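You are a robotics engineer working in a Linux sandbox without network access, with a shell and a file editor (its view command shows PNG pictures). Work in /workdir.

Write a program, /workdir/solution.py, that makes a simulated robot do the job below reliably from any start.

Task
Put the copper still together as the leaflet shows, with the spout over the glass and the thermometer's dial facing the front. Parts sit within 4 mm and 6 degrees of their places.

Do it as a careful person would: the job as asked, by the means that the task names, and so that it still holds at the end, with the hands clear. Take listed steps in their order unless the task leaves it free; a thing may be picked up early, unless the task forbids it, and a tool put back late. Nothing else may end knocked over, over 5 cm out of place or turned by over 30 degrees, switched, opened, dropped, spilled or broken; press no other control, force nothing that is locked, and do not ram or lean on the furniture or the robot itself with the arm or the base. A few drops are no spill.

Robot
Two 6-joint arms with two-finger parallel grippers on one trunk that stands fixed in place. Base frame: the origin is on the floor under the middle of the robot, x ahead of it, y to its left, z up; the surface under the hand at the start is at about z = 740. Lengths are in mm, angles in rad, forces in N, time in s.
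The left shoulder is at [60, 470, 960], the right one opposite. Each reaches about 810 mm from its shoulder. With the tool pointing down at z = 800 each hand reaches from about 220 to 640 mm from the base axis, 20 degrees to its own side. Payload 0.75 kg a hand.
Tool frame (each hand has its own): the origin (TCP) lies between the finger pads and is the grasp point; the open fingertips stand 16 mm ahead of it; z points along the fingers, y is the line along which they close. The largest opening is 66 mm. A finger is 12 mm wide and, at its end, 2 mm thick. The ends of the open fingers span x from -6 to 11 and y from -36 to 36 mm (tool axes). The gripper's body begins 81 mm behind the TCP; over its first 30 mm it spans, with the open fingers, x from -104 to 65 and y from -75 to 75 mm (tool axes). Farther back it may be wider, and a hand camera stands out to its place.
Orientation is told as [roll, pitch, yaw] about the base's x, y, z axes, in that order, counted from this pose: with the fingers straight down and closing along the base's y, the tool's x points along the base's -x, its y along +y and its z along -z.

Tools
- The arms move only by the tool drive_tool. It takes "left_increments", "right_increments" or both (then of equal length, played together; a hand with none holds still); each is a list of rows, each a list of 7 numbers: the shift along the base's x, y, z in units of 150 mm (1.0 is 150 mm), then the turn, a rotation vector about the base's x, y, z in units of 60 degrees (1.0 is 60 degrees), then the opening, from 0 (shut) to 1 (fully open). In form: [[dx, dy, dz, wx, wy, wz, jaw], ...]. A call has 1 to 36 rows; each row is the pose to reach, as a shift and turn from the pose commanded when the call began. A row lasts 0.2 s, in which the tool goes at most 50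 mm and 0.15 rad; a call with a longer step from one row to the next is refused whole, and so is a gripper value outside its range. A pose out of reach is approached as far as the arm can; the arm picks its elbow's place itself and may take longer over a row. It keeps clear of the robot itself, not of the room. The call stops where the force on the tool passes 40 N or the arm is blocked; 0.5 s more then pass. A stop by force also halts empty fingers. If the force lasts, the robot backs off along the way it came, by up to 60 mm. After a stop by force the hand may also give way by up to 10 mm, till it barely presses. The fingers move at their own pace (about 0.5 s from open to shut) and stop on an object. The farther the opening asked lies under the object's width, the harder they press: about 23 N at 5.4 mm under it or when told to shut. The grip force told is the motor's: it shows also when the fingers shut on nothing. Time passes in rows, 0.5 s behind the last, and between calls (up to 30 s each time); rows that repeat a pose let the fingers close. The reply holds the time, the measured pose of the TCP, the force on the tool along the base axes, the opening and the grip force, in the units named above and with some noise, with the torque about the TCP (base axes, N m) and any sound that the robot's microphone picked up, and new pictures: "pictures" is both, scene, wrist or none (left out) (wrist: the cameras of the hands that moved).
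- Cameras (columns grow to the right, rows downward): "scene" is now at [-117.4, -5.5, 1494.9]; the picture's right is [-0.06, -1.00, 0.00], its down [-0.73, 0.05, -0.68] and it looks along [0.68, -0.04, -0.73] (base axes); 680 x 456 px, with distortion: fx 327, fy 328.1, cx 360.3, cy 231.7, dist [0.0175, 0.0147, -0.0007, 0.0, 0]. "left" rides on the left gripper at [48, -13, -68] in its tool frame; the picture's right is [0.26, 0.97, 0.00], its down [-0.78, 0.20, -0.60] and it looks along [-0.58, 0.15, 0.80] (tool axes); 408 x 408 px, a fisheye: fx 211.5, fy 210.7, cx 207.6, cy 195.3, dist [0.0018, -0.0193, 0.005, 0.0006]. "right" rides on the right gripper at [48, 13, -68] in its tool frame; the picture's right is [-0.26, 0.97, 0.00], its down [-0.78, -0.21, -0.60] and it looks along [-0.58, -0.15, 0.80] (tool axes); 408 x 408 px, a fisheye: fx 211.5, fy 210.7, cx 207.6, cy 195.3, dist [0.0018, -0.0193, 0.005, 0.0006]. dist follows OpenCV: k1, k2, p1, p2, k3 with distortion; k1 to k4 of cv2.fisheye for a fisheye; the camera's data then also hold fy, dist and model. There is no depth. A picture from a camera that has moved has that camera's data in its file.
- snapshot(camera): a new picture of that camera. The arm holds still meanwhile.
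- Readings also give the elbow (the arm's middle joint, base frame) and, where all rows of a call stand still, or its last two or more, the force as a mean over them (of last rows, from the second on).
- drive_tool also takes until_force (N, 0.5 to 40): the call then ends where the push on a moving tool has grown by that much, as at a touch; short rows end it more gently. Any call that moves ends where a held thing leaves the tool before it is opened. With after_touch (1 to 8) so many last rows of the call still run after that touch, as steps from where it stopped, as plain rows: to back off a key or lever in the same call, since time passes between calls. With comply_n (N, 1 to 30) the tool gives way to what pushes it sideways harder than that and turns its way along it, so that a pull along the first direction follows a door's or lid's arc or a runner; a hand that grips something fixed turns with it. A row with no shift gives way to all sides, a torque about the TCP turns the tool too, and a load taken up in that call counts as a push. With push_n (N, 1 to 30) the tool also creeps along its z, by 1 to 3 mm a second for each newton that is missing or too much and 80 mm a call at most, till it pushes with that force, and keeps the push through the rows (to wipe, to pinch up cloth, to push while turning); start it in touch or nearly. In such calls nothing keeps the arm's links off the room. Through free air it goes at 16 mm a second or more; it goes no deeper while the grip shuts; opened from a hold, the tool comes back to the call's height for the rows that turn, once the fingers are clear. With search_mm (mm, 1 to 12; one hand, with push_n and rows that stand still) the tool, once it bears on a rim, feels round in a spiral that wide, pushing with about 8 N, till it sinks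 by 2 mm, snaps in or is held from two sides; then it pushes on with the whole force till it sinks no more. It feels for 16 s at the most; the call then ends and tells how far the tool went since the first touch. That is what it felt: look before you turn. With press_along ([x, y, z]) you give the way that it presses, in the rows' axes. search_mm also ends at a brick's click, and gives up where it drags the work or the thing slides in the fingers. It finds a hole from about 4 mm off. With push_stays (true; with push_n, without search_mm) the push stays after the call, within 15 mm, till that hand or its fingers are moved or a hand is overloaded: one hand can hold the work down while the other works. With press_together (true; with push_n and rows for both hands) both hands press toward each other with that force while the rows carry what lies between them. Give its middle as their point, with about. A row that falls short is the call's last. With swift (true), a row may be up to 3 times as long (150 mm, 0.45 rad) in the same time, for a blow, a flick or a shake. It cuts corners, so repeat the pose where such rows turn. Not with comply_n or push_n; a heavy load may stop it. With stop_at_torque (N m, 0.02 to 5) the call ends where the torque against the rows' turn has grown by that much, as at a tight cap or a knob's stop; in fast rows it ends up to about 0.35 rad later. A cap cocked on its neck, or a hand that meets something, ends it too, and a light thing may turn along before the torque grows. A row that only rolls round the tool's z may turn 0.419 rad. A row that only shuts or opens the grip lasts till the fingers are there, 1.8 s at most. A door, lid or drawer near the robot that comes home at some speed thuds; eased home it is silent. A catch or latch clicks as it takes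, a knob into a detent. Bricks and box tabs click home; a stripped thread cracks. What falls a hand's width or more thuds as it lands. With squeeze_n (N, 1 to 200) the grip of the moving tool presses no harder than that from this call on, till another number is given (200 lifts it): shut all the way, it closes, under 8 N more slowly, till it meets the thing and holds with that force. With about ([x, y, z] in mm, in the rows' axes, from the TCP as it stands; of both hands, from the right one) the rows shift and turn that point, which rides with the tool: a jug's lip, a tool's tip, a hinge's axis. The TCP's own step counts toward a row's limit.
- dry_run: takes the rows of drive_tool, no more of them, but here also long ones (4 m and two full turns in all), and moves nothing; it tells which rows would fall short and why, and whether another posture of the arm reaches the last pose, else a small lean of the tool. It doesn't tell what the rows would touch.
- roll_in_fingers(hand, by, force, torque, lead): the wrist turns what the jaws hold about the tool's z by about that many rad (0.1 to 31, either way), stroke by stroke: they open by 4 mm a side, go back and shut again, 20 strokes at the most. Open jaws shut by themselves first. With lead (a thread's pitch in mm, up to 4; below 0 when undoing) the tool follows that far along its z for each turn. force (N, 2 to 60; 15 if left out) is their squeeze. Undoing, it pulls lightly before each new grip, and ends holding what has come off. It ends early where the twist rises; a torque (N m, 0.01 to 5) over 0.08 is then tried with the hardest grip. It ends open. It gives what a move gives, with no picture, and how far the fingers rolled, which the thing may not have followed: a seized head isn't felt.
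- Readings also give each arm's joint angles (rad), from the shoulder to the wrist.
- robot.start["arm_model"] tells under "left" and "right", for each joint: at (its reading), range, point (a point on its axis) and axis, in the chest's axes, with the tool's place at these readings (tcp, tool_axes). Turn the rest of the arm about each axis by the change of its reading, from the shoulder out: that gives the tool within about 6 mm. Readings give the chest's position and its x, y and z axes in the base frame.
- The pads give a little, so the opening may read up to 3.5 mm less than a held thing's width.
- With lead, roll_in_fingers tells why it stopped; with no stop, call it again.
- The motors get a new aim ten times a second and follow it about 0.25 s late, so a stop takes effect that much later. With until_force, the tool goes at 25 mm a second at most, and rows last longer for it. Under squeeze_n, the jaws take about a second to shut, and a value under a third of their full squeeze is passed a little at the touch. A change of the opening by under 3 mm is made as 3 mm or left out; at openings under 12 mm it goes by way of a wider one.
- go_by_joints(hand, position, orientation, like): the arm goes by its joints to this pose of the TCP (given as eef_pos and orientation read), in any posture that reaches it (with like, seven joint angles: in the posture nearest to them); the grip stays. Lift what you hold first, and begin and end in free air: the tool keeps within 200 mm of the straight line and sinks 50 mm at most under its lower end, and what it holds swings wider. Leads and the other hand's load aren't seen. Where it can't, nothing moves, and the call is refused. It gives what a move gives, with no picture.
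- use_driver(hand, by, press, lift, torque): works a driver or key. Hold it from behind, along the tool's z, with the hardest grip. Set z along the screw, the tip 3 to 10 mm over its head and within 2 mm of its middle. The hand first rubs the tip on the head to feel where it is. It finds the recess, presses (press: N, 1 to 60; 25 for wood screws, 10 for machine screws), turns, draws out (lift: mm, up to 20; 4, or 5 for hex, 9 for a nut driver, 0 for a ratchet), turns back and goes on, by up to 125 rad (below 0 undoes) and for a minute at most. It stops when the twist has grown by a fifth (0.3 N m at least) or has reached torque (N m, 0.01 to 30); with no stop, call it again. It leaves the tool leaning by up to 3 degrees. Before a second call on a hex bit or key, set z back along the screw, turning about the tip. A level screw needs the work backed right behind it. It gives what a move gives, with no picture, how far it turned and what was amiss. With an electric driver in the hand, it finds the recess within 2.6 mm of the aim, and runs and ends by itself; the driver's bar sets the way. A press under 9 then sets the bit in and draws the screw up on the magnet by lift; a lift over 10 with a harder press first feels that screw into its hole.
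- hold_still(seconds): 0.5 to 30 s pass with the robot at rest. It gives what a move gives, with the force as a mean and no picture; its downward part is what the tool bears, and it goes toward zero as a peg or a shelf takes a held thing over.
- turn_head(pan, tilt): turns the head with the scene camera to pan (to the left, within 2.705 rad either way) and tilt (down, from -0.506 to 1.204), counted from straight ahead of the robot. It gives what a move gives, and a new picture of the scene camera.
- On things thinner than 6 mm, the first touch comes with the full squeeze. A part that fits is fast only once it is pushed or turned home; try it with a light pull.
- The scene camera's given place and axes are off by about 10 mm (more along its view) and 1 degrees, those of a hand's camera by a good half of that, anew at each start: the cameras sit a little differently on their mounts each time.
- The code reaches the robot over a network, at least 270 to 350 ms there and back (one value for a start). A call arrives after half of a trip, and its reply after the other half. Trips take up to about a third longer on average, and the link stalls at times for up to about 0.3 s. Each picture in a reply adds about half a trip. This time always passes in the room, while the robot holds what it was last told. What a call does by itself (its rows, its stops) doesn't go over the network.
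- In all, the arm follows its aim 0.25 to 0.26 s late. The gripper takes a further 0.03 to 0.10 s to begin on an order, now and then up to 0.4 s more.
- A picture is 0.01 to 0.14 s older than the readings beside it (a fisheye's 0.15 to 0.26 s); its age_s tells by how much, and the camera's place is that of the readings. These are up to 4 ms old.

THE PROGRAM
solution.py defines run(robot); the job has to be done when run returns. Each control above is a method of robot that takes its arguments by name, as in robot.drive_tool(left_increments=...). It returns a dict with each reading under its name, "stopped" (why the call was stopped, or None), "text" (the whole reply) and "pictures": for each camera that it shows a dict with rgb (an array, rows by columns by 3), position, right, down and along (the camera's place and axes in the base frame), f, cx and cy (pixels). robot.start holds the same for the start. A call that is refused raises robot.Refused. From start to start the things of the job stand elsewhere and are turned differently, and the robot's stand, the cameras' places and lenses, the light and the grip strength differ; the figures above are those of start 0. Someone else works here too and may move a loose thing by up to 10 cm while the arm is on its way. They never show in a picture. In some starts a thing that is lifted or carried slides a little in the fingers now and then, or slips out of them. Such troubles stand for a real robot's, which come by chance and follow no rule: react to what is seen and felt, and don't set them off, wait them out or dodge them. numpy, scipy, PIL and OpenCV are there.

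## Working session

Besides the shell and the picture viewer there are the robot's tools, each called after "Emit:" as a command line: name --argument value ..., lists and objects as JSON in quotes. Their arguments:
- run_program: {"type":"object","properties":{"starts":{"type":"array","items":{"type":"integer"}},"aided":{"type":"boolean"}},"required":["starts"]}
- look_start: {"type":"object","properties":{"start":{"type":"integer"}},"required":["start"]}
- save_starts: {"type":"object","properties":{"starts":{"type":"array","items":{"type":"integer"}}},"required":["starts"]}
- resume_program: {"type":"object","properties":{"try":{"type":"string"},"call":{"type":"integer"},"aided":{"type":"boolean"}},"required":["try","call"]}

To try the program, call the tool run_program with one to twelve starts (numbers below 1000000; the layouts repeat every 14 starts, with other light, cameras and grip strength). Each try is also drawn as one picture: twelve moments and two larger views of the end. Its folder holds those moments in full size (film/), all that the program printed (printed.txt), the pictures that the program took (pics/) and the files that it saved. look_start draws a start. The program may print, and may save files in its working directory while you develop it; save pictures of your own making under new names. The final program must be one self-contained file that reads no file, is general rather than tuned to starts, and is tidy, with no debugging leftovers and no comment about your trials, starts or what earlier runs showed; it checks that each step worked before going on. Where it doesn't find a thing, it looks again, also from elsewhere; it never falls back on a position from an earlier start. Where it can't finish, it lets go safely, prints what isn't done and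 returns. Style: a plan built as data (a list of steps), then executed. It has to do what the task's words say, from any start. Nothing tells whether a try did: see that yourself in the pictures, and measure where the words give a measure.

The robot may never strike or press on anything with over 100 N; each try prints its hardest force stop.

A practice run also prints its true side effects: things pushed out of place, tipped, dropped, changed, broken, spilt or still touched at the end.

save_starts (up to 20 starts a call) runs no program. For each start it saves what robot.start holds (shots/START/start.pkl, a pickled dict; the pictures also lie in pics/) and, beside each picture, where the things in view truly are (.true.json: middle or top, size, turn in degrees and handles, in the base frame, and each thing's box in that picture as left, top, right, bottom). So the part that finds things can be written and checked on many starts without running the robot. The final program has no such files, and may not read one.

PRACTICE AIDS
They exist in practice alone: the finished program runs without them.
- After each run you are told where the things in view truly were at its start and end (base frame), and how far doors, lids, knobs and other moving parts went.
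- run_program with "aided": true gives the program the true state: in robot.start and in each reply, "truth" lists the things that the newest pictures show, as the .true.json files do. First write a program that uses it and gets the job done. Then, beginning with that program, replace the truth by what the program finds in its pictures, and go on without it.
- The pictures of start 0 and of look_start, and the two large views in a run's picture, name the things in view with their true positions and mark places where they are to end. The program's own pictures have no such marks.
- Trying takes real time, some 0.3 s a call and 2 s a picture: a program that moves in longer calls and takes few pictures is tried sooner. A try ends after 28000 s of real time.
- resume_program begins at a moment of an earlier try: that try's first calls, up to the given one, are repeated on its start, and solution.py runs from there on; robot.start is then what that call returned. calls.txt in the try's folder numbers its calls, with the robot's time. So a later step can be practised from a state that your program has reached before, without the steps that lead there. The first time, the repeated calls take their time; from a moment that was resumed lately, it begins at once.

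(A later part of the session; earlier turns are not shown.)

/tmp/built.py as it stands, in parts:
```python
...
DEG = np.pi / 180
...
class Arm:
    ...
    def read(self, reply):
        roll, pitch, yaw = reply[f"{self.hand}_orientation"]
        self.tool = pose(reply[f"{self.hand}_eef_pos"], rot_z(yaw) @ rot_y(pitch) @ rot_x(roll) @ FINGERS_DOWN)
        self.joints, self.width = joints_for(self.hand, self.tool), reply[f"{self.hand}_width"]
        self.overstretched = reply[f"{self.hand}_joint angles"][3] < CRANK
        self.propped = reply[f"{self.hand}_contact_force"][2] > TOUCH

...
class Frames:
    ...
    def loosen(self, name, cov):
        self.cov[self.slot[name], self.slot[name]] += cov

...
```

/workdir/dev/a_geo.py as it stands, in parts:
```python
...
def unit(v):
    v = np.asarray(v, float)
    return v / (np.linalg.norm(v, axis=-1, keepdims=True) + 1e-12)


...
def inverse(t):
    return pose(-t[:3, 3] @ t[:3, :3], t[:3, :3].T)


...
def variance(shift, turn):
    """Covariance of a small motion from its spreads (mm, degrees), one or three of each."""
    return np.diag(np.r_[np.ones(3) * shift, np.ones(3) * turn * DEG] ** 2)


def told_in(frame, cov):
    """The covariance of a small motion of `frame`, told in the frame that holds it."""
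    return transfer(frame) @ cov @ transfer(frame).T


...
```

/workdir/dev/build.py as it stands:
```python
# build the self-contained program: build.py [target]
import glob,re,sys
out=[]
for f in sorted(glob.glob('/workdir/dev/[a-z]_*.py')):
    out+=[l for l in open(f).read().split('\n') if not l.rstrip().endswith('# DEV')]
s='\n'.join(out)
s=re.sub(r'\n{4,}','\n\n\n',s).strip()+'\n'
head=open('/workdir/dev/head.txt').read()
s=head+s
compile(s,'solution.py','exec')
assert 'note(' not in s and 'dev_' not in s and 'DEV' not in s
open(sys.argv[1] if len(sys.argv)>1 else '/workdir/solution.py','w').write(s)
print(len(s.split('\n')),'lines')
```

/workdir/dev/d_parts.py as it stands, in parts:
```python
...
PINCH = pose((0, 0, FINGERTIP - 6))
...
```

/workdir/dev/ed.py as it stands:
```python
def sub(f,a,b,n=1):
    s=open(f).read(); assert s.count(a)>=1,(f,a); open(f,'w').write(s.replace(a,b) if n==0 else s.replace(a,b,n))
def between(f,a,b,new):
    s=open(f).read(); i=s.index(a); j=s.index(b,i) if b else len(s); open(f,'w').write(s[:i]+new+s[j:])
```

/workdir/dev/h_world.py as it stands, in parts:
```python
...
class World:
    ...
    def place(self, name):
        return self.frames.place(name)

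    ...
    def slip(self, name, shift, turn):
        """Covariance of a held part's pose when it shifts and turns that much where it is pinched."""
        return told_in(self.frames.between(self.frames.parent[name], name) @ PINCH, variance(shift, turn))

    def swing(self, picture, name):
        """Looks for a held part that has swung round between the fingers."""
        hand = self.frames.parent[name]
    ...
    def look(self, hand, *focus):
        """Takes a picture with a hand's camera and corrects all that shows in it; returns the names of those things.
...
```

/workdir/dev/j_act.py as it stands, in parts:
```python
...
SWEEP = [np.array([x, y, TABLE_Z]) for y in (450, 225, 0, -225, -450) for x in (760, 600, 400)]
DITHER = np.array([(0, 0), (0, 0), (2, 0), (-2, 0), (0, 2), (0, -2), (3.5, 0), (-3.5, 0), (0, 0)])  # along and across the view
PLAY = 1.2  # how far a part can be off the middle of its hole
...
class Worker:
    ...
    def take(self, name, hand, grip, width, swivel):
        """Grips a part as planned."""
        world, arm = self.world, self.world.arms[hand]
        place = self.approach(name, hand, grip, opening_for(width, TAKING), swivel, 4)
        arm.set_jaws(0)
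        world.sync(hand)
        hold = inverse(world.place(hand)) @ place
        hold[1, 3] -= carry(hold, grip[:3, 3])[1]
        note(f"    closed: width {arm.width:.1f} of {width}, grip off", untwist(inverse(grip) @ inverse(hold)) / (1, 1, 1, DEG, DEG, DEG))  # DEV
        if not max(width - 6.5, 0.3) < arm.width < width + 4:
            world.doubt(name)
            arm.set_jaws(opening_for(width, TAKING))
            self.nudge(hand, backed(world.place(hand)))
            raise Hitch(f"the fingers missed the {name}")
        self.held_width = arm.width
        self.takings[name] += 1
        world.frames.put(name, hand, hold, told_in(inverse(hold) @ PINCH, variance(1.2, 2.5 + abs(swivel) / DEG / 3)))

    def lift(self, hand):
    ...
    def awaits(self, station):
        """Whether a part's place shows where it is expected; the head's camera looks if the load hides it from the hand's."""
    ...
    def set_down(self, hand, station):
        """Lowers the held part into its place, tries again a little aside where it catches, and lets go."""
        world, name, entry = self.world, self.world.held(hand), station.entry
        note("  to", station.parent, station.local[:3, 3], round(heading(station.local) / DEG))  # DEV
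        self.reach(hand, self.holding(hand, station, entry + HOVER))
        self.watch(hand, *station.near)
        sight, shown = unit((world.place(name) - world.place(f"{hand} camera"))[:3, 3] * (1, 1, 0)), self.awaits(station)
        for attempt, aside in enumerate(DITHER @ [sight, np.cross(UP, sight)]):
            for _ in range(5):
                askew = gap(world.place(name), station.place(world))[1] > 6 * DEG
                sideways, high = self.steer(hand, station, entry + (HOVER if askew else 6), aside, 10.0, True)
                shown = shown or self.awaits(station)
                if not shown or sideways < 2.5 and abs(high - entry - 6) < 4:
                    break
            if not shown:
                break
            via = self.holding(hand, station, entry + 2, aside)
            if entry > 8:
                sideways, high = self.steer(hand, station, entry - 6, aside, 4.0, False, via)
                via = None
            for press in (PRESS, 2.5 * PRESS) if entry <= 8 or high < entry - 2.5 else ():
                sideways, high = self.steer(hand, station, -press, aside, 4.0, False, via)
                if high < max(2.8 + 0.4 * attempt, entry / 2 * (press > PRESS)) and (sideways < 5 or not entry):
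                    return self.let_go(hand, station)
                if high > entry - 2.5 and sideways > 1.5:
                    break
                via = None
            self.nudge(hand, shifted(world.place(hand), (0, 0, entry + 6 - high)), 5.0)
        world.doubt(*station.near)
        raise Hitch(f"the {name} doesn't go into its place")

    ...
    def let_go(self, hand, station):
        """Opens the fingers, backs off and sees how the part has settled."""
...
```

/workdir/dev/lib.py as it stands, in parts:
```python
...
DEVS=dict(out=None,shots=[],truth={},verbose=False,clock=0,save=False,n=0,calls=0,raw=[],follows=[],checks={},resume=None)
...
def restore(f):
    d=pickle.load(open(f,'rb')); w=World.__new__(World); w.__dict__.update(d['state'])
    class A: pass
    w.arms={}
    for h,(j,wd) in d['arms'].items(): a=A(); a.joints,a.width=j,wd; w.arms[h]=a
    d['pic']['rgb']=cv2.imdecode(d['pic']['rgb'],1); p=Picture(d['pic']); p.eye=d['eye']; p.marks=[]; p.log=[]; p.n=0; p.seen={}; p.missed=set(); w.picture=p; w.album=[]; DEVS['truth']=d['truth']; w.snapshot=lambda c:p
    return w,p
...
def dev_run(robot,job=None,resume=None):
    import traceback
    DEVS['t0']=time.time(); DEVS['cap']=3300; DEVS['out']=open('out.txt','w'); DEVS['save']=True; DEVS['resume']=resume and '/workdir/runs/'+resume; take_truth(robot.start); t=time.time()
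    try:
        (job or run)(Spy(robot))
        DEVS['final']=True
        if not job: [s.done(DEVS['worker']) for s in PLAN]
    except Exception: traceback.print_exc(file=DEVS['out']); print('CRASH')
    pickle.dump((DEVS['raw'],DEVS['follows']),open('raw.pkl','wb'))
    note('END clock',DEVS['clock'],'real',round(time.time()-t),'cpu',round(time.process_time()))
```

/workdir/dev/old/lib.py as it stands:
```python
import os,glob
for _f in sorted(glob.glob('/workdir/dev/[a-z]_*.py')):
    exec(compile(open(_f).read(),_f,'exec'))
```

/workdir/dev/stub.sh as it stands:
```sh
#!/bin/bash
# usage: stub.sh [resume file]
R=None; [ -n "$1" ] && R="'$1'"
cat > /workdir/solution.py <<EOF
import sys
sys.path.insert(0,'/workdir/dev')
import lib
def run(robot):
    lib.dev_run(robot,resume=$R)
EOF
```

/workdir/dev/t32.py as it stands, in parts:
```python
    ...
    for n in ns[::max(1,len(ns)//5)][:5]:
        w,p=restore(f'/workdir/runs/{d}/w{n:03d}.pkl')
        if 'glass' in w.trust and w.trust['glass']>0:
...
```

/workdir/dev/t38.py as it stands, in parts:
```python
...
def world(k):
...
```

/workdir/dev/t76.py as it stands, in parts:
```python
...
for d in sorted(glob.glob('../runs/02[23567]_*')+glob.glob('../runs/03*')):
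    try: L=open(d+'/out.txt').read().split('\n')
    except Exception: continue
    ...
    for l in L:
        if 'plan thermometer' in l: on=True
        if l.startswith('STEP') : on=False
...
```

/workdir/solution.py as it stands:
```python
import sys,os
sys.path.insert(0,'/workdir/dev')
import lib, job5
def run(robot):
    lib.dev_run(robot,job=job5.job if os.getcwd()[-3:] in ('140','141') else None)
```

```bash
cd /workdir/dev; cat i_plan.py
```

```text
# ---------------------------------------------------------------- planning

APPROACH, HOVER = 35.0, 25.0  # free way behind a grip, and over a part's entry into its place
STANDOFF = 80.0  # how far behind its grip a hand takes a first look
PRESS = 3.0  # how far below its place a part is aimed
REST = 1.0  # the same for a loose part that is about to be let go
REGRIP_COST, TIGHT_COST, TIPPING_COST = 3.5, 6.0, 14.0
CLEARANCE, LOW_CARRY, SAFE_HEIGHT = 30.0, 35.0, 135.0  # on the way: from things; a load and an empty hand over the table


class Station:
    """A place for a part: a pose in the frame `parent`, shifted so that its mates meet.
    A mate is a point of the part, another part and the point on that one. `entry` is how deep the part sinks in.
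    A part that stands `loose` in its hole is best set down in a narrow grip. One that is set down leaning `tips_to` another station."""

    def __init__(self, parent, local, entry=0.0, mates=(), loose=False, cost=0.0, tips_to=None):
        self.parent, self.local, self.entry, self.mates, self.loose, self.cost = parent, local, entry, mates, loose, cost
        self.outcome = tips_to or self
        self.near = [other for other in (parent, *(other for _, other, _ in mates)) if other]

    def turned(self, angle, cost=0.0):
        return Station(self.parent, self.local @ pose(rot=rot_z(angle)), self.entry, self.mates, self.loose, cost)

    def drawback(self, width):
        return self.cost + REGRIP_COST * self.loose * (width > 20)

    def miss(self, world, place):
        """How far a part in this pose is off sideways and upward, where it is off most."""
        points = [point for point, _, _ in self.mates] + [(0, 0, 0)] * (self.loose or not self.mates)
        apart = carry(place, points) - carry(self.place(world), points)
        return np.linalg.norm(apart[:, :2], axis=1).max(), apart[:, 2].max()

    def place(self, world):
        place = world.place(self.parent) @ self.local
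        if not self.mates:
            return place
        own = np.array([point for point, _, _ in self.mates], float)
        theirs = np.array([carry(world.place(other), point) for _, other, point in self.mates])
        if len(own) == 2:
            place = pose(place[:3, 3], turn_onto(place[:3, :3] @ (own[1] - own[0]), theirs[1] - theirs[0]) @ place[:3, :3])
        return shifted(place, np.mean(theirs - carry(place, own), 0))


def room_at(points, pad, obstacles):
    """The least free room round each set of points."""
    room = np.minimum((2 * (points[..., 2] - TABLE_Z) - pad).min(-1), FAR)
    low, high = points.min(-2) - np.max(pad), points.max(-2) + np.max(pad)
    for shape, place in obstacles:
        corners = carry(place, shape.faces.reshape(-1, 3))
        near = np.all((low < corners.max(0) + FAR) & (high > corners.min(0) - FAR), -1)
        if near.any():
            room[near] = np.minimum(room[near], (shape.distance(carry(inverse(place), points[near])) - pad).min(-1))
    return room


def arm_room(hand, joints, clouds, pad, obstacles):
    return np.minimum(room_at(clouds, pad, obstacles), room_at(limbs_at(hand, joints), LIMB_RADIUS, obstacles))


def pose_costs(world, hand, grippers, openings, obstacles, moves=(), margin=2.5):
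    """How awkward each gripper pose is; the arm also has to reach the poses that `moves` make of them."""
    tilt = np.arccos(np.clip(-grippers[:, 2, 2], -1, 1))
    costs, least = np.full(len(grippers), np.inf), margin - 2
    some = np.flatnonzero(tilt < (85 - 2 * margin) * DEG)
    joints = np.array([world.joints_for(hand, poses) for poses in (grippers[some], *(move(grippers[some]) for move in moves))])
    costs[some] = (tilt[some] / (50 * DEG)) ** 2 + strain(joints, least / 100).max(0)
    costs[some] += TIGHT_COST * np.isinf(strain(joints, margin / 100)).max(0)
    costs[some[np.ptp(joints, axis=0).max(-1) > 1]] = np.inf
    for place in world.shunned[hand]:
        far, turn = np.linalg.norm(stray(place, grippers).reshape(-1, 2, 3), axis=2).T
        costs += 2.5 * (far < 70) * np.maximum(1 - turn / (40 * DEG), 0)
    for opening in np.unique(openings):
        chosen = np.isfinite(costs[some]) & (openings[some] == opening)
        points, pad = gripper_points(opening)
        room = arm_room(hand, joints[0, chosen], carry_all(grippers[some[chosen]], points), pad, obstacles)
        costs[some[chosen]] += np.where(room > least, 2 * np.maximum(1 - room / 16, 0) ** 2 + TIGHT_COST * (room < margin), np.inf)
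    return costs


def backed(grippers, by=APPROACH):
    return grippers @ pose((0, 0, -by))


def cheapest(costs, most=40):
    """The indices of the lowest finite costs, in order."""
    return [np.unravel_index(k, costs.shape) for k in np.argsort(costs, None)[:most] if np.isfinite(costs.flat[k])]


class Moves:
    """The cheapest way to bring a part to one of its goals, setting it down for a new grip where that helps."""

    def __init__(self, world, name, goals=(), stopovers=list):
        self.world, self.name, self.goals, self.stopovers = world, name, list(goals), stopovers
        self.obstacles = world.obstacles(name)
        self.grips, self.widths, self.drawbacks, self.blind = KIT[name].grips

    def costs(self, hand, grippers, openings, entry, margin=2.5):
        return pose_costs(self.world, hand, grippers, openings, self.obstacles,
                          (backed, lambda poses: shifted(poses, (0, 0, entry + HOVER))), margin)

    def grip_costs(self, place, slack, entry):
        return np.array([self.costs(hand, place @ self.grips, opening_for(self.widths, slack), entry) for hand in HANDS])

    def station_costs(self, stations):
        costs = [self.grip_costs(station.place(self.world), LEAVING, station.entry) + 3 * self.blind * (station.entry > 0)
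                 + station.drawback(self.widths) for station in stations]
        return np.reshape(costs, (-1, len(HANDS), len(self.grips)))

    def direct(self):
        """What it costs to end the move, for each hand and grip."""
        return self.station_costs(self.goals).min(0, initial=np.inf)

    def detours(self):
        """The stopovers, the cost of going on from each, and the cost of each hand and grip when they may be used."""
        stations, onward = self.stopovers(), self.direct
        costs, outcomes = self.station_costs(stations), [stations.index(station.outcome) for station in stations]
        for _ in range(4):
            values = (costs + onward + self.drawbacks).min((1, 2))[outcomes] + REGRIP_COST
            onward = np.minimum(onward, (costs + values[:, None, None]).min(0, initial=np.inf))
        return stations, values, onward

    def start_costs(self):
        """The turns that the closing fingers may give the part, and for each what it costs to take it by each hand and grip."""
        place = self.world.place(self.name)
        swivels = KIT[self.name].swivels if self.world.frames.parent[self.name] is None and abs(place[2, 1]) < 0.7 else [0.0]
        return swivels, np.array([self.grip_costs(swivelled(place, a), TAKING, 12.0) + 25 * a * a + self.drawbacks for a in swivels])

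    def first_grip(self):
        """The hand, its grip, the part's width there and how far the fingers turn the part; None if there is no way."""
        swivels, start = self.start_costs()
        totals = start + self.direct
        if totals.min() > start.min() + REGRIP_COST:
            totals = start + self.detours[2]
        for swivel, hand, index in cheapest(totals):
            gripper = swivelled(self.world.place(self.name), swivels[swivel]) @ self.grips[index]
            if has_way(self.world, HANDS[hand], backed(gripper, STANDOFF)):
                note(f"  plan {self.name}: {HANDS[hand]} cost {totals[swivel, hand, index]:.1f} of {totals.min():.1f} (direct {(start + self.direct).min():.1f}) width {self.widths[index]} swivel {swivels[swivel] / DEG:.0f} tilt {np.arccos(-gripper[2, 2]) / DEG:.0f}")  # DEV
                return HANDS[hand], self.grips[index], self.widths[index], swivels[swivel]
        return None

    def blocker(self):
        """A part on the table whose removal would give room for a grip."""
        world = self.world
        for other in sorted(world.parts(), key=lambda other: np.linalg.norm(world.centre(other) - world.centre(self.name))):
            if other != self.name and KIT[other].pinches and world.frames.parent[other] is None:
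                trial = Moves(world, self.name, self.goals, self.stopovers)
                trial.obstacles = [thing for thing in self.obstacles if thing[0] is not KIT[other].shape]
                if np.isfinite(trial.start_costs()[1]).sum() > np.isfinite(self.start_costs()[1]).sum() and trial.first_grip():
                    return other
        return None

    def push(self):
        """For a part that can't be gripped and won't roll away: a hand, its pose with the fingertips behind the part,
        and the way to push the part out into the open; None if there is none."""
        world, part, place = self.world, KIT[self.name], self.world.place(self.name)
        points, (spots, cramp), onward = carry(place, part.cloud), free_spots(world, self.name), self.detours[2] + self.drawbacks
        rolls = self.name not in ("pipe", "trivet") and abs(place[2, 1 if self.name == "thermometer" else 2]) < 0.95
        if rolls or world.frames.parent[self.name] or world.perched(self.name) or np.isinf(onward).all():
            return None
        middle, bottom = points.mean(0) * (1, 1, 0), max(points[:, 2].min(), TABLE_Z) + 3.5
        pushers = backed(VIEWS, FINGERTIP)
        pushers[:, 2, 3] -= carry_all(pushers, gripper_points(PUSHING)[0])[..., 2].min(1)
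        ways = np.array([around(a, far) for a in np.arange(0, 360, 20) * DEG for far in (35, 70)])
        outline = np.maximum(carry(place, part.coarse), (-np.inf, -np.inf, bottom + 2))
        rooms = np.array([room_at(outline + share * ways[:, None], 0, self.obstacles) for share in np.linspace(0, 1, 6)])

        def awkwardness(way):
            remote = np.min(np.linalg.norm((spots - middle - way)[:, :2], axis=1) + 3 * cramp)
            return remote + 20 * min((self.grip_costs(shifted(place, way), TAKING, 12.0) + onward).min(), onward.min() + 20)

        def costs(hand, grippers, obstacles):
            return pose_costs(world, hand, grippers, np.full(len(grippers), PUSHING), obstacles, [backed])

        for way in sorted(ways[rooms.min(0) > np.minimum(rooms[0], 5) - 1], key=awkwardness):
            ahead = unit(way)
            lane = points[(np.abs((points - middle) @ np.cross(UP, ahead)) < PUSHING / 2) & (points[:, 2] > bottom)]
            for height, behind in itertools.product((bottom, max(lane[:, 2].max() - 9, bottom)) if len(lane) else (), (15, 24)):
                rear = np.min((lane[lane[:, 2] >= height] - middle) @ ahead)
                grippers = shifted(pushers, middle + (rear - behind) * ahead + height * UP)
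                stroke = way + (behind - 7) * ahead
                totals = np.array([costs(hand, grippers, world.obstacles()) + costs(hand, shifted(grippers, stroke / 2), self.obstacles)
                                   + costs(hand, shifted(grippers, stroke), self.obstacles) for hand in HANDS])
                for hand, index in cheapest(totals + 2 * np.abs(grippers[:, :3, 1] @ ahead), 3):
                    if has_way(world, HANDS[hand], backed(grippers[index], STANDOFF)):
                        note(f"  plan push {self.name}: {HANDS[hand]} way {way} awkward {awkwardness(way):.0f} cost {totals[hand, index] / 3:.1f} tilt {np.arccos(-grippers[index][2, 2]) / DEG:.0f} height {height - TABLE_Z:.0f} behind {behind}")  # DEV
                        return HANDS[hand], inverse(place) @ grippers[index], stroke
        return None

    def twist(self, goal):
        """The grip that turns the part best toward the goal without lifting it, and the stations that it passes."""
        place = self.world.place(self.name)
        turn = wrap(heading(place) - heading(goal.place(self.world)))
        turns = np.linspace(turn, 0, int(abs(turn) / (14 * DEG)) + 2)
        stations = [goal.turned(angle) for angle in turns]
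        costs = np.maximum.accumulate([self.grip_costs(station.place(self.world), TAKING, -HOVER) for station in stations])
        totals = (costs + self.drawbacks + 3 * self.blind + goal.drawback(self.widths) + (REGRIP_COST * (turns != 0) + 8 * np.abs(turns))[:, None, None])[1:]
        last, hand, index = np.unravel_index(np.argmin(totals), totals.shape)
        note(f"  plan twist {self.name}: {HANDS[hand]} cost {totals.min():.1f} width {self.widths[index]} from {turn / DEG:.0f} to {turns[last + 1] / DEG:.0f}")  # DEV
        return ((HANDS[hand], self.grips[index], self.widths[index], 0.0), stations[:last + 2]) if np.isfinite(totals.min()) else None

    def destination(self, hand, takings=0):
        """Where to take the part, now that the hand holds it; None if this grip fits nowhere.
        The more often the part has been taken, the less is hoped of yet another grip."""
        grip, opening = self.world.frames.between(hand, self.name), opening_for([self.world.arms[hand].width], LEAVING)

        def costs(stations):
            return np.array([self.costs(hand, (station.place(self.world) @ grip)[None], opening, station.entry, 1.5)[0]
                             + station.drawback(self.world.arms[hand].width) for station in stations])

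        stations, totals = self.goals, costs(self.goals)
        if totals.min(initial=np.inf) > REGRIP_COST + 1.5:
            extra, values, _ = self.detours
            stations, totals = stations + extra, np.r_[totals, costs(extra) + np.minimum(values, 50) + REGRIP_COST * max(takings - 2, 0)]
        for station in (stations[index] for index, in cheapest(totals)):
            if has_way(self.world, hand, shifted(station.place(self.world), (station.entry + HOVER) * UP) @ grip):
                return station
        return None


def free_spots(world, name):
    """Points on the table with room for the part, and how cramped a hand is over each."""
    part, obstacles = KIT[name], world.obstacles(name)
    spots = np.array([(x, y, TABLE_Z) for x in range(280, 601, 20) for y in range(-440, 441, 20)])
    reach, ring = np.linalg.norm(part.cloud - part.shape.centre, axis=1).max() + 10, np.arange(16) * np.pi / 8
    disc = np.array([around(a, share * reach, z) for a in ring for share in (0.3, 0.65, 1) for z in (20, 50)])
    spots = spots[room_at(spots[:, None] + disc, 0, obstacles) > 15]
    cone = np.array([around(a, radius, z) for a in ring for radius, z in ((50, 40), (60, 110), (120, 110), (140, 200))])
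    return spots, FAR - room_at(spots[:, None] + cone, 0, obstacles)


def table_stations(world, name, shun=None):
    """Free places on the table for both hands and for each, far from the part `shun`, with the part turned every way."""
    part, chosen, stations = KIT[name], [], []
    spots, cramp = free_spots(world, name)
    left, right = (np.maximum(np.linalg.norm(spots - SHOULDER[hand], axis=1), 470) for hand in HANDS)
    for far in (left, right, *[np.maximum(left, right)] * 5, left, right):
        fit = [spot for spot in spots[np.argsort(far + (3 if len(chosen) % 2 else 1.5) * cramp)]
               if all(np.linalg.norm(spot - other) > 85 for other in chosen)
               and (shun is None or np.linalg.norm(spot - world.centre(shun)) > 260)]
        chosen += fit[:1]
    rests, down = {"pipe": part.rests[1:], "thermometer": part.rests[1:3]}.get(name, part.rests), -world.place(name)[2, :3]
    if name not in PERCHES and world.frames.parent[name] is None and all(abs(rest[2, 2] + down[2]) > 0.2 for rest in rests):
        rests = [*rests, part.resting(down)]

    def put(rest, spot, turn):
        place = pose(rot=rot_z(turn)) @ rest
        return shifted(place, (*(spot - carry(place, part.shape.centre))[:2], 0))

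    for spot, rest in itertools.product(chosen, rests):
        for turn in part.turns(rest, 30):
            stations.append(Station(None, put(rest, spot, turn), cost=2.0 * (rest[2, 2] < 0.9)))
            if name == "pipe" and not world.perched(name):
                on_pins = part.resting((-0.23, -0.42 * rest[2, 1], -0.88))
                stations.append(Station(None, put(on_pins, spot, turn), cost=TIPPING_COST, tips_to=stations[-1]))
    if name == "pipe" and world.trust.get("holder") == SURE:
        stations.append(Station("holder", PERCHES[name], 12))
    return stations


def drawn_in(world, hand, grippers, stretch=590.0):
    """Joint angles for these poses, each drawn in till the wrist is within `stretch` of the shoulder."""
    before, behind, _ = world.calibration(hand)
    tools = inverse(before) @ grippers @ inverse(behind)
    wrist = tools[..., :3, 3] - WRIST_TO_TCP * tools[..., :3, 2] - SHOULDER[hand]
    excess = np.linalg.norm(wrist[..., :2], axis=-1) - np.sqrt(np.maximum(stretch ** 2 - wrist[..., 2] ** 2, 0))
    grippers = grippers.copy()
    grippers[..., :2, 3] -= unit(wrist[..., :2]) * np.maximum(excess, 0)[..., None]
    return world.joints_for(hand, grippers)


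def nearest_joints(world, hand, gripper):
    return np.clip(drawn_in(world, hand, gripper), JOINT_LOW, JOINT_HIGH)


def has_way(world, hand, gripper):
    return route(world, hand, nearest_joints(world, hand, gripper)) is not None


def within_reach(world, hand, gripper):
    joints = np.clip(world.joints_for(hand, gripper), JOINT_LOW - 0.04, JOINT_HIGH + 0.04)
    return np.all(np.less(gap(world.grippers_at(hand, joints), gripper), (3, 3 * DEG)))


def route(world, hand, goal):
    """A joint path to the goal that passes over everything, with a load level and as low as it can; None if there is none."""
    arm, held = world.arms[hand], world.held(hand)
    points, pad = gripper_points(float(round(arm.width)))
    if held:
        load = carry(world.frames.between(held, hand), KIT[held].coarse)
        points, pad = np.r_[points, load], np.r_[pad, np.full(len(load), 2.0)]

    def rooms(joints):
        return arm_room(hand, joints, carry_all(world.grippers_at(hand, joints), points), pad, world.obstacles(held))

    legs = int(np.abs(goal - arm.joints) @ (4, 3, 3, 1.3, 1.3, 1.5 if held else 0.6)) + 1
    line = np.linspace(arm.joints, goal, 3 * legs + 1)
    grippers = world.grippers_at(hand, line)
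    for gripper, up in zip(grippers if held else (), np.linspace(*grippers[[0, -1], 2, :3], len(line))):
        gripper[:3, :3] = turn_onto(gripper[:3, :3] @ up, UP) @ gripper[:3, :3]
    clouds, level = carry_all(grippers, points), grippers[:, 2, 3]
    along = np.r_[0, np.cumsum(np.linalg.norm(np.diff(clouds[..., :2], axis=0), axis=2).max(1))]
    away = np.array([along, along[-1] - along])
    wanted = np.minimum((rooms(line[[0, -1]])[:, None] + 0.25 * away).min(0), CLEARANCE) - 1

    def at_heights(heights):
        places = np.repeat(grippers[:, None], heights.shape[1], 1)
        places[..., 2, 3] = heights
        joints = line[:, None] + wrap(drawn_in(world, hand, places) - line[:, None])
        return np.clip(joints, JOINT_LOW, JOINT_HIGH), np.isinf(strain(joints))

    floor = level + TABLE_Z + (LOW_CARRY if held else SAFE_HEIGHT) - clouds[..., 2].min(1)
    floor = np.minimum(floor, (level[[0, -1], None] + away).min(0))
    floor = floor if held else np.maximum(floor, level)
    floor[[0, -1]] = level[[0, -1]]
    heights = floor[:, None] + np.arange(0, 380, 20)
    joints, beyond = at_heights(heights)
    room = rooms(joints.reshape(-1, 6)).reshape(heights.shape)
    tight = (room < wanted[:, None]) | (beyond & (heights < level[:, None]))
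    need = np.max(np.where(tight, heights + 20, floor[:, None]), 1)
    if np.any(room[:, -1] < 4) or np.any(room[-1, heights[-1] < need[-2:].max()] < min(3, wanted[-1])):
        return None
    rises = np.r_[0, [need[k:k + 4].max() for k in range(0, 3 * legs, 3)], 0]
    return [*at_heights(np.repeat(np.maximum(rises[:-1], rises[1:]), 3)[:len(line), None])[0][::3, 0], goal]


VIEWS = np.array([place for place, *_ in bar_pinches((0, 0, 0), UP, 0, FINGERTIP) if place[2, 2] < -0.5])


def viewpoints(world, point, distance, floor, tried=(), facing=()):
    """Hands and their poses, that high over the table, for a look at the point from a new side or from one of those `facing`."""
    options = []
    for hand, more in itertools.product(HANDS, (0, 40, 90, 160)):
        grippers = shifted(backed(VIEWS, distance + more), point)
        costs = pose_costs(world, hand, grippers, np.full(len(VIEWS), MAX_OPENING), world.obstacles(), margin=12) + more / 80
        costs[grippers[:, 2, 3] < TABLE_Z + floor] = np.inf
        sights = unit(carry_all(grippers, LENS_AT[None])[:, 0] - point)
        for eye in tried:
            costs += 3 * np.exp((sights @ unit(eye - point) - 1) / 0.12)
        if len(facing):
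            costs += 8 * np.maximum(0.65 - (sights @ np.transpose(facing)).max(1), 0)
        costs += 0.15 * np.abs(world.joints_for(hand, grippers) - world.arms[hand].joints).sum(1)
        options += [(costs[k], hand, grippers[k]) for k in np.argsort(costs)[:12:4] if np.isfinite(costs[k])]
    return [option[1:] for option in sorted(options, key=lambda option: option[0])]
```

```bash
cd /workdir/dev; grep -n "swivel" d_parts.py | cut -c1-220; grep -n "axis" d_parts.py | cut -c1-220; grep -n "def restore" -A22 lib.py | cut -c1-200; grep -n "def told_in" -A5 a_geo.py; grep -n "def variance" -A5 a_geo.py
```

```text
70:    def __init__(self, pieces, symmetry=1, pinches=(), downs=(), marks=(), swivel=0, axis=None, telltale=None):
72:        self.swivels, self.axis, self.telltale = np.unique([-swivel, 0, swivel]) * DEG, axis, telltale
43:def pinches(centre, axis, width, closing, beyond=7.0, drawback=0.0, step=8):
44:    """Grips that close along `closing`, lean by every angle to `axis` and reach that far beyond `centre`."""
48:        z = rot_exp(lean * y) @ -unit(axis)
53:def bar_pinches(centre, axis, width, beyond=7.0, drawback=0.0):
54:    closings = [rot_exp(a * unit(axis)) @ (0, 1, 0) for a in np.arange(0, 180, 10) * DEG]
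55:    return [grip for closing in closings for grip in pinches(centre, axis, width, closing, beyond, drawback)]
70:    def __init__(self, pieces, symmetry=1, pinches=(), downs=(), marks=(), swivel=0, axis=None, telltale=None):
72:        self.swivels, self.axis, self.telltale = np.unique([-swivel, 0, swivel]) * DEG, axis, telltale
97:        return np.mean((depth < np.linalg.norm(self.marks - eye, axis=1) - 10) | (rays @ unit(grip[:3, 3] - eye) < 0.62))
159:    return Part([body, *handles], 2, bar_pinches((0, 0, 81), UP, 52.6, 6), axis=np.eye(4), telltale=(0, 0, 1))
182:                marks=[(55, 0, 16), (72, 0, 15)], axis=np.eye(4), telltale=(0.6, 0, 0.8))
196:                1, grips, [(0, 1, 0), (0, -1, 0)], [(PIN_X, 0, 14), (-PIN_X, 0, 50)], axis=pose((-3, 0, 66.5), rot_y(104.3 * DEG)))
208:                axis=pose(rot=rot_x(90 * DEG)))
31:def restore(f):
32-    d=pickle.load(open(f,'rb')); w=World.__new__(World); w.__dict__.update(d['state'])
33-    class A: pass
34-    w.arms={}
35-    for h,(j,wd) in d['arms'].items(): a=A(); a.joints,a.width=j,wd; w.arms[h]=a
36-    d['pic']['rgb']=cv2.imdecode(d['pic']['rgb'],1); p=Picture(d['pic']); p.eye=d['eye']; p.marks=[]; p.log=[]; p.n=0; p.seen={}; p.missed=set(); w.picture=p; w.album=[]; DEVS['truth']=d['truth']; 
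37-    return w,p
38-def dev_fit(w,picture,name,fit):
39-    e=fit.edges; px=picture.project(carry(inverse(w.place(picture.eye))@fit.place@inverse(fit.at),e.points))
40-    picture.marks.append((name,px,e.support(np.sum((px-e.pixels)*e.normal,1),1.)))
41-    picture.log.append(f'{name[:4]} {fit.support:.2f}/{fit.surprise:.1f}'+('' if name in HANDS or KIT[name].symmetry==ROUND or fit.shows_turn else '~')+(f'v{fit.turn_votes(KIT[name].axis):.0f}' if 
42-def dev_miss(w,picture,name,fit):
43-    if fit.count: picture.log.append(f'{name[:4].upper()}! {fit.support:.2f}/{fit.surprise:.1f}'); picture.marks.append((name,fit.edges.pixels,np.zeros(len(fit.edges))-1))
44-def dev_looked(w,picture,seen,focus):
45-    note(f'   #{picture.n} c{DEVS["calls"]} {picture.eye[0]}',' '.join(picture.log),*([focus[0],err(focus[0],w.place(focus[0]))] if focus and focus[0] in w.parts() else []))
46-    if DEVS['save']: cv2.imwrite(f'v{picture.n:03d}.jpg',drawn(picture))
47-def dev_trial(name,score,place,fit):
48-    if DEVS['verbose']>1: note(f'        trial {name} {score:.2f} sup {fit.support:.2f} n {fit.count}',fit.place[:3,3],err(name,fit.place))
49-def dev_side(w,picture):
50-    t=DEVS['truth'].get('thermometer')
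51-    return '' if t is None else 'true: '+('dial' if carry(inverse(true_pose(t)[1]),w.place(picture.eye)[:3,3])[1]<0 else 'back')
52-def dev_seat(name):
53-    t=DEVS['truth']
120:def told_in(frame, cov):
121-    """The covariance of a small motion of `frame`, told in the frame that holds it."""
122-    return transfer(frame) @ cov @ transfer(frame).T
123-
124-
125-def thin_out(points, step):
115:def variance(shift, turn):
116-    """Covariance of a small motion from its spreads (mm, degrees), one or three of each."""
117-    return np.diag(np.r_[np.ones(3) * shift, np.ones(3) * turn * DEG] ** 2)
118-
119-
120-def told_in(frame, cov):
```

```bash
cd /workdir/dev; sed -n 198,221p d_parts.py | cut -c1-220; cat > e1.py <<'E'
from ed import *
sub('h_world.py','''        """Covariance of a held part's pose when it shifts and turns that much where it is pinched."""
        return told_in(self.frames.between(self.frames.parent[name], name) @ PINCH, variance(shift, turn))
''','''        """Covariance of a held part's pose when it shifts and turns that much where it is pinched.
        The thermometer turns about its middle instead, so that a shift of its disc isn't taken for a swing of its hidden stem."""
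        pivot = np.eye(4) if name == "thermometer" else self.frames.between(self.frames.parent[name], name) @ PINCH
        return told_in(pivot, variance(shift, turn))
''')
sub('j_act.py','''        world.frames.put(name, hand, hold, told_in(inverse(hold) @ PINCH, variance(1.2, 2.5 + abs(swivel) / DEG / 3)))
''','''        world.frames.put(name, hand, hold, variance(2 * abs(swivel), (abs(swivel) / DEG / 3, 0, abs(swivel) / DEG / 3)))
        world.frames.loosen(name, world.slip(name, 1.2, 2.5))
''')
sub('j_act.py','''        sight, shown = unit((world.place(name) - world.place(f"{hand} camera"))[:3, 3] * (1, 1, 0)), self.awaits(station)
        for attempt, aside in enumerate(DITHER @ [sight, np.cross(UP, sight)]):
''','''        sight, shown = world.place(name)[:3, 3] - world.place(f"{hand} camera")[:3, 3], self.awaits(station)
        vague = unit((station.place(world)[:3, 0] if station.loose else sight) * (1, 1, 0))
        for attempt, aside in enumerate(DITHER @ [vague, np.cross(UP, vague)]):
''')
sub('j_act.py','''  # along and across the view''','''  # along and across the least sure way''')
sub('j_act.py','''                if high < max(2.8 + 0.4 * attempt, entry / 2 * (press > PRESS)) and (sideways < 5 or not entry):
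                    return self.let_go(hand, station)
                if high > entry - 2.5 and sideways > 1.5:
                    break
''','''                beside = station.loose and (sideways > 3.2 or high < -2.8) or entry and sideways > 5
                if high < max(2.8 + 0.4 * attempt, entry / 2 * (press > PRESS)) and not beside:
                    return self.let_go(hand, station)
                if beside or high > entry - 2.5 and sideways > 1.5:
                    break
''')
E
PYTHONPATH=. python e1.py
cat > t77.py <<'E'
from lib import *
import sys
DEVS['out']=sys.stdout
for run in sys.argv[1:]:
    d=glob.glob('/workdir/runs/'+run.replace('_','_start'))[0]
    L=open(d+'/out.txt').read().split('\n'); sw=None
    for i,l in enumerate(L):
        if 'plan thermometer' in l: sw=float(l.split('swivel')[1].split()[0])*DEG; arm=False
        if sw is not None and 'closed:' in l: arm=True
        if sw is not None and arm and l.startswith('   #'):
            n=int(l.split()[0][1:]); print(run,'was',l[-70:])
            w,p=restore(f'{d}/w{n:03d}.pkl'); name='thermometer'; hand=w.frames.parent[name]
            if hand in HANDS:
                w.frames.put(name,hand,w.frames.own[name],variance(2*abs(sw),(abs(sw)/DEG/3,0,abs(sw)/DEG/3))); w.frames.loosen(name,w.slip(name,1.2,2.5))
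                w.look(hand,name)
            sw=None
E
python t77.py 030_146 030_145 026_112 025_98 025_103 027_117 030_142 030_147 030_144 026_113 | cut -c1-150
```

```text
def make_thermometer():
    bevel = [(17.2, 2), (17.2, 4.9), (16.85, 5.75), (16, 6.1)]
    case = lathe(("steel", (0, -6.1), (16, -6.1)), ("chrome", *((r, -z) for r, z in bevel[-2::-1]), *bevel), ("steel", (0, 6.1)))
    stem = lathe(round_end("chrome", 2.1, -34), ("chrome", (2.1, -16)), ("chrome", (0, -16)))
    grips = pinches((0, 0, 0), UP, 11.4, (0, 1, 0), 5) + pinches((0, 0, 0), UP, 11.4, (0, 1, 0), -5, 1.0, 4)
    for a, beyond in itertools.product(np.arange(-60, 61, 15) * DEG, (2.0, 0.3)):
        grips += pinches((0, 0, 0), (0, 1, 0), 33.4, (np.cos(a), 0, np.sin(a)), beyond, 0.9 + a * a - 0.3 * beyond)
    return Part([case.at(pose(rot=rot_x(90 * DEG))), stem], 2, grips,
                [(0, 1, 0), (0, -1, 0), (0.89, 0, -0.46), (-0.89, 0, -0.46)], [(0, 0, z) for z in (-33, -29, -25)], 14,
                axis=pose(rot=rot_x(90 * DEG)))


def make_holder():
    return Part([box("pine", (-117.6, 117.6), (-32, 32), (0, 23.5)), box("pine", (-113.9, -81.9), (-16, 16), (23.5, 59.5))])


def make_leaflet():
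    return Part([block("paper", [(x + d, y, z) for x, z in ((0, 0), (120, 270)) for y in (-210, 210) for d in (0, 3)])])


KIT = {"leaflet": make_leaflet(), "base": make_base(), "pot": make_pot(), "bucket": make_bucket(), "head": make_head(),
       "holder": make_holder(), "burner": make_burner(), "glass": make_glass(), "trivet": make_trivet(),
       "pipe": make_pipe(), "thermometer": make_thermometer()}
030_146 was 1 r ther 0.78/1.2v0 thermometer [10.6 -7.7  0.1] yaw -4.2 tilt 67.7/63
   #0 c0 r ther 0.78/1.5v0 thermometer [10.  -7.8 -0.5] yaw -2.9 tilt 62.6/63
030_146 was 0.6v10 base 0.93/0.4 thermometer [11.8 -4.3  0.6] yaw 0.5 tilt 90.5/91
      dial marks 0.024 size 2.49 side 1.0 odds 10.5 true: dial
   #0 c0 l ther 0.78/0.6v10 base 0.93/0.4 thermometer [11.8 -4.3  0.6] yaw 0.5 tilt 90.5/91
030_145 was 62/0.5v1 hold 0.75/1.1 thermometer [-2.5 -5.5  0.1] yaw 1.7 tilt 1.8/1
   #0 c0 r ther 0.62/0.6v1 hold 0.75/1.1 thermometer [-2.5 -5.7  0. ] yaw 1.1 tilt 1.0/1
026_112 was 9 r ther 0.71/1.3v0 thermometer [-9.9 -8.8  1.1] yaw -3.4 tilt 67.9/62
   #0 c0 r ther 0.75/1.6v0 thermometer [-10.4  -8.5   0.5] yaw -2.0 tilt 62.8/62
025_98 was 28 r ther 0.75/1.2v0 thermometer [-4.1 -7.7  0.8] yaw 1.3 tilt 62.5/63
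   #0 c0 r ther 0.74/1.1v0 thermometer [-4.1 -7.7  0.8] yaw 1.1 tilt 62.5/63
025_103 was 77/0.4v3 hold 0.71/0.6 thermometer [-1.5  8.5  0.8] yaw 0.2 tilt 1.1/1
   #0 c0 r ther 0.76/0.4v3 hold 0.71/0.6 thermometer [-1.5  8.5  0.8] yaw 0.2 tilt 1.0/1
027_117 was 7/0.5v1 hold 0.75/1.0 thermometer [-1.1  1.3  1.4] yaw -0.4 tilt 1.4/1
   #0 c0 r ther 0.67/0.6v0 hold 0.75/1.0 thermometer [-1.1  1.3  1.4] yaw -0.4 tilt 1.0/1
030_142 was /0.5v6 HOLD! 0.22/0.4 thermometer [ 1.9 -5.6  0. ] yaw -0.6 tilt 0.6/0
   #0 c0 r ther 0.80/0.5v6 HOLD! 0.22/0.4 thermometer [ 1.9 -5.6  0. ] yaw -0.6 tilt 0.6/0
030_147 was 70/0.7v14 hold 0.64/0.2 thermometer [3.7 7.9 0. ] yaw 0.7 tilt 90.4/90
      dial marks 0.116 size 2.63 side 1.0 odds 6.7 true: back
   #0 c0 r ther 0.68/0.7v13 hold 0.64/0.2 thermometer [ 3.7  7.8 -0. ] yaw 0.7 tilt 90.1/90
030_144 was 3v4 pipe 0.62/0.4v4 thermometer [-1.  -4.8 -0.1] yaw -0.8 tilt 89.5/90
      dial marks 0.082 size 2.10 side -1.0 odds 11.0 true: dial
   #0 c0 r ther 0.77/0.7v9 hold 0.36/0.4~ base 0.49/0.3 buck 0.65/0.3v4 pipe 0.62/0.4v4 thermometer [-1.  -4.8 -0.1] yaw -0.8 tilt 89.4/90
026_113 was 61/1.3v4 hold 0.99/0.9 thermometer [ 8.8 -3.4  1. ] yaw 1.2 tilt 1.0/0
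      dial marks 0.172 size 2.05 side -1.0 odds 7.1 true: dial
   #0 c0 r ther 0.61/1.3v4 hold 0.99/0.9 thermometer [ 8.8 -3.4  1. ] yaw 1.2 tilt 1.2/0
```

```bash
cd /workdir/dev; cat > e1.py <<'E'
from ed import *
sub('j_act.py','''variance(2 * abs(swivel), (abs(swivel) / DEG / 3, 0, abs(swivel) / DEG / 3)))''','''variance(0, np.array([1, 0, 1]) * swivel / DEG / 3))''')
E
PYTHONPATH=. python e1.py; python build.py /tmp/built.py; ./stub.sh; cat ../solution.py; ls ABORT 2>/dev/null; df -h /workdir | tail -1
```

```text
2486 lines
import sys
sys.path.insert(0,'/workdir/dev')
import lib
def run(robot):
    lib.dev_run(robot,resume=None)
/dev/vda        252G   16G   66G  20% /
```

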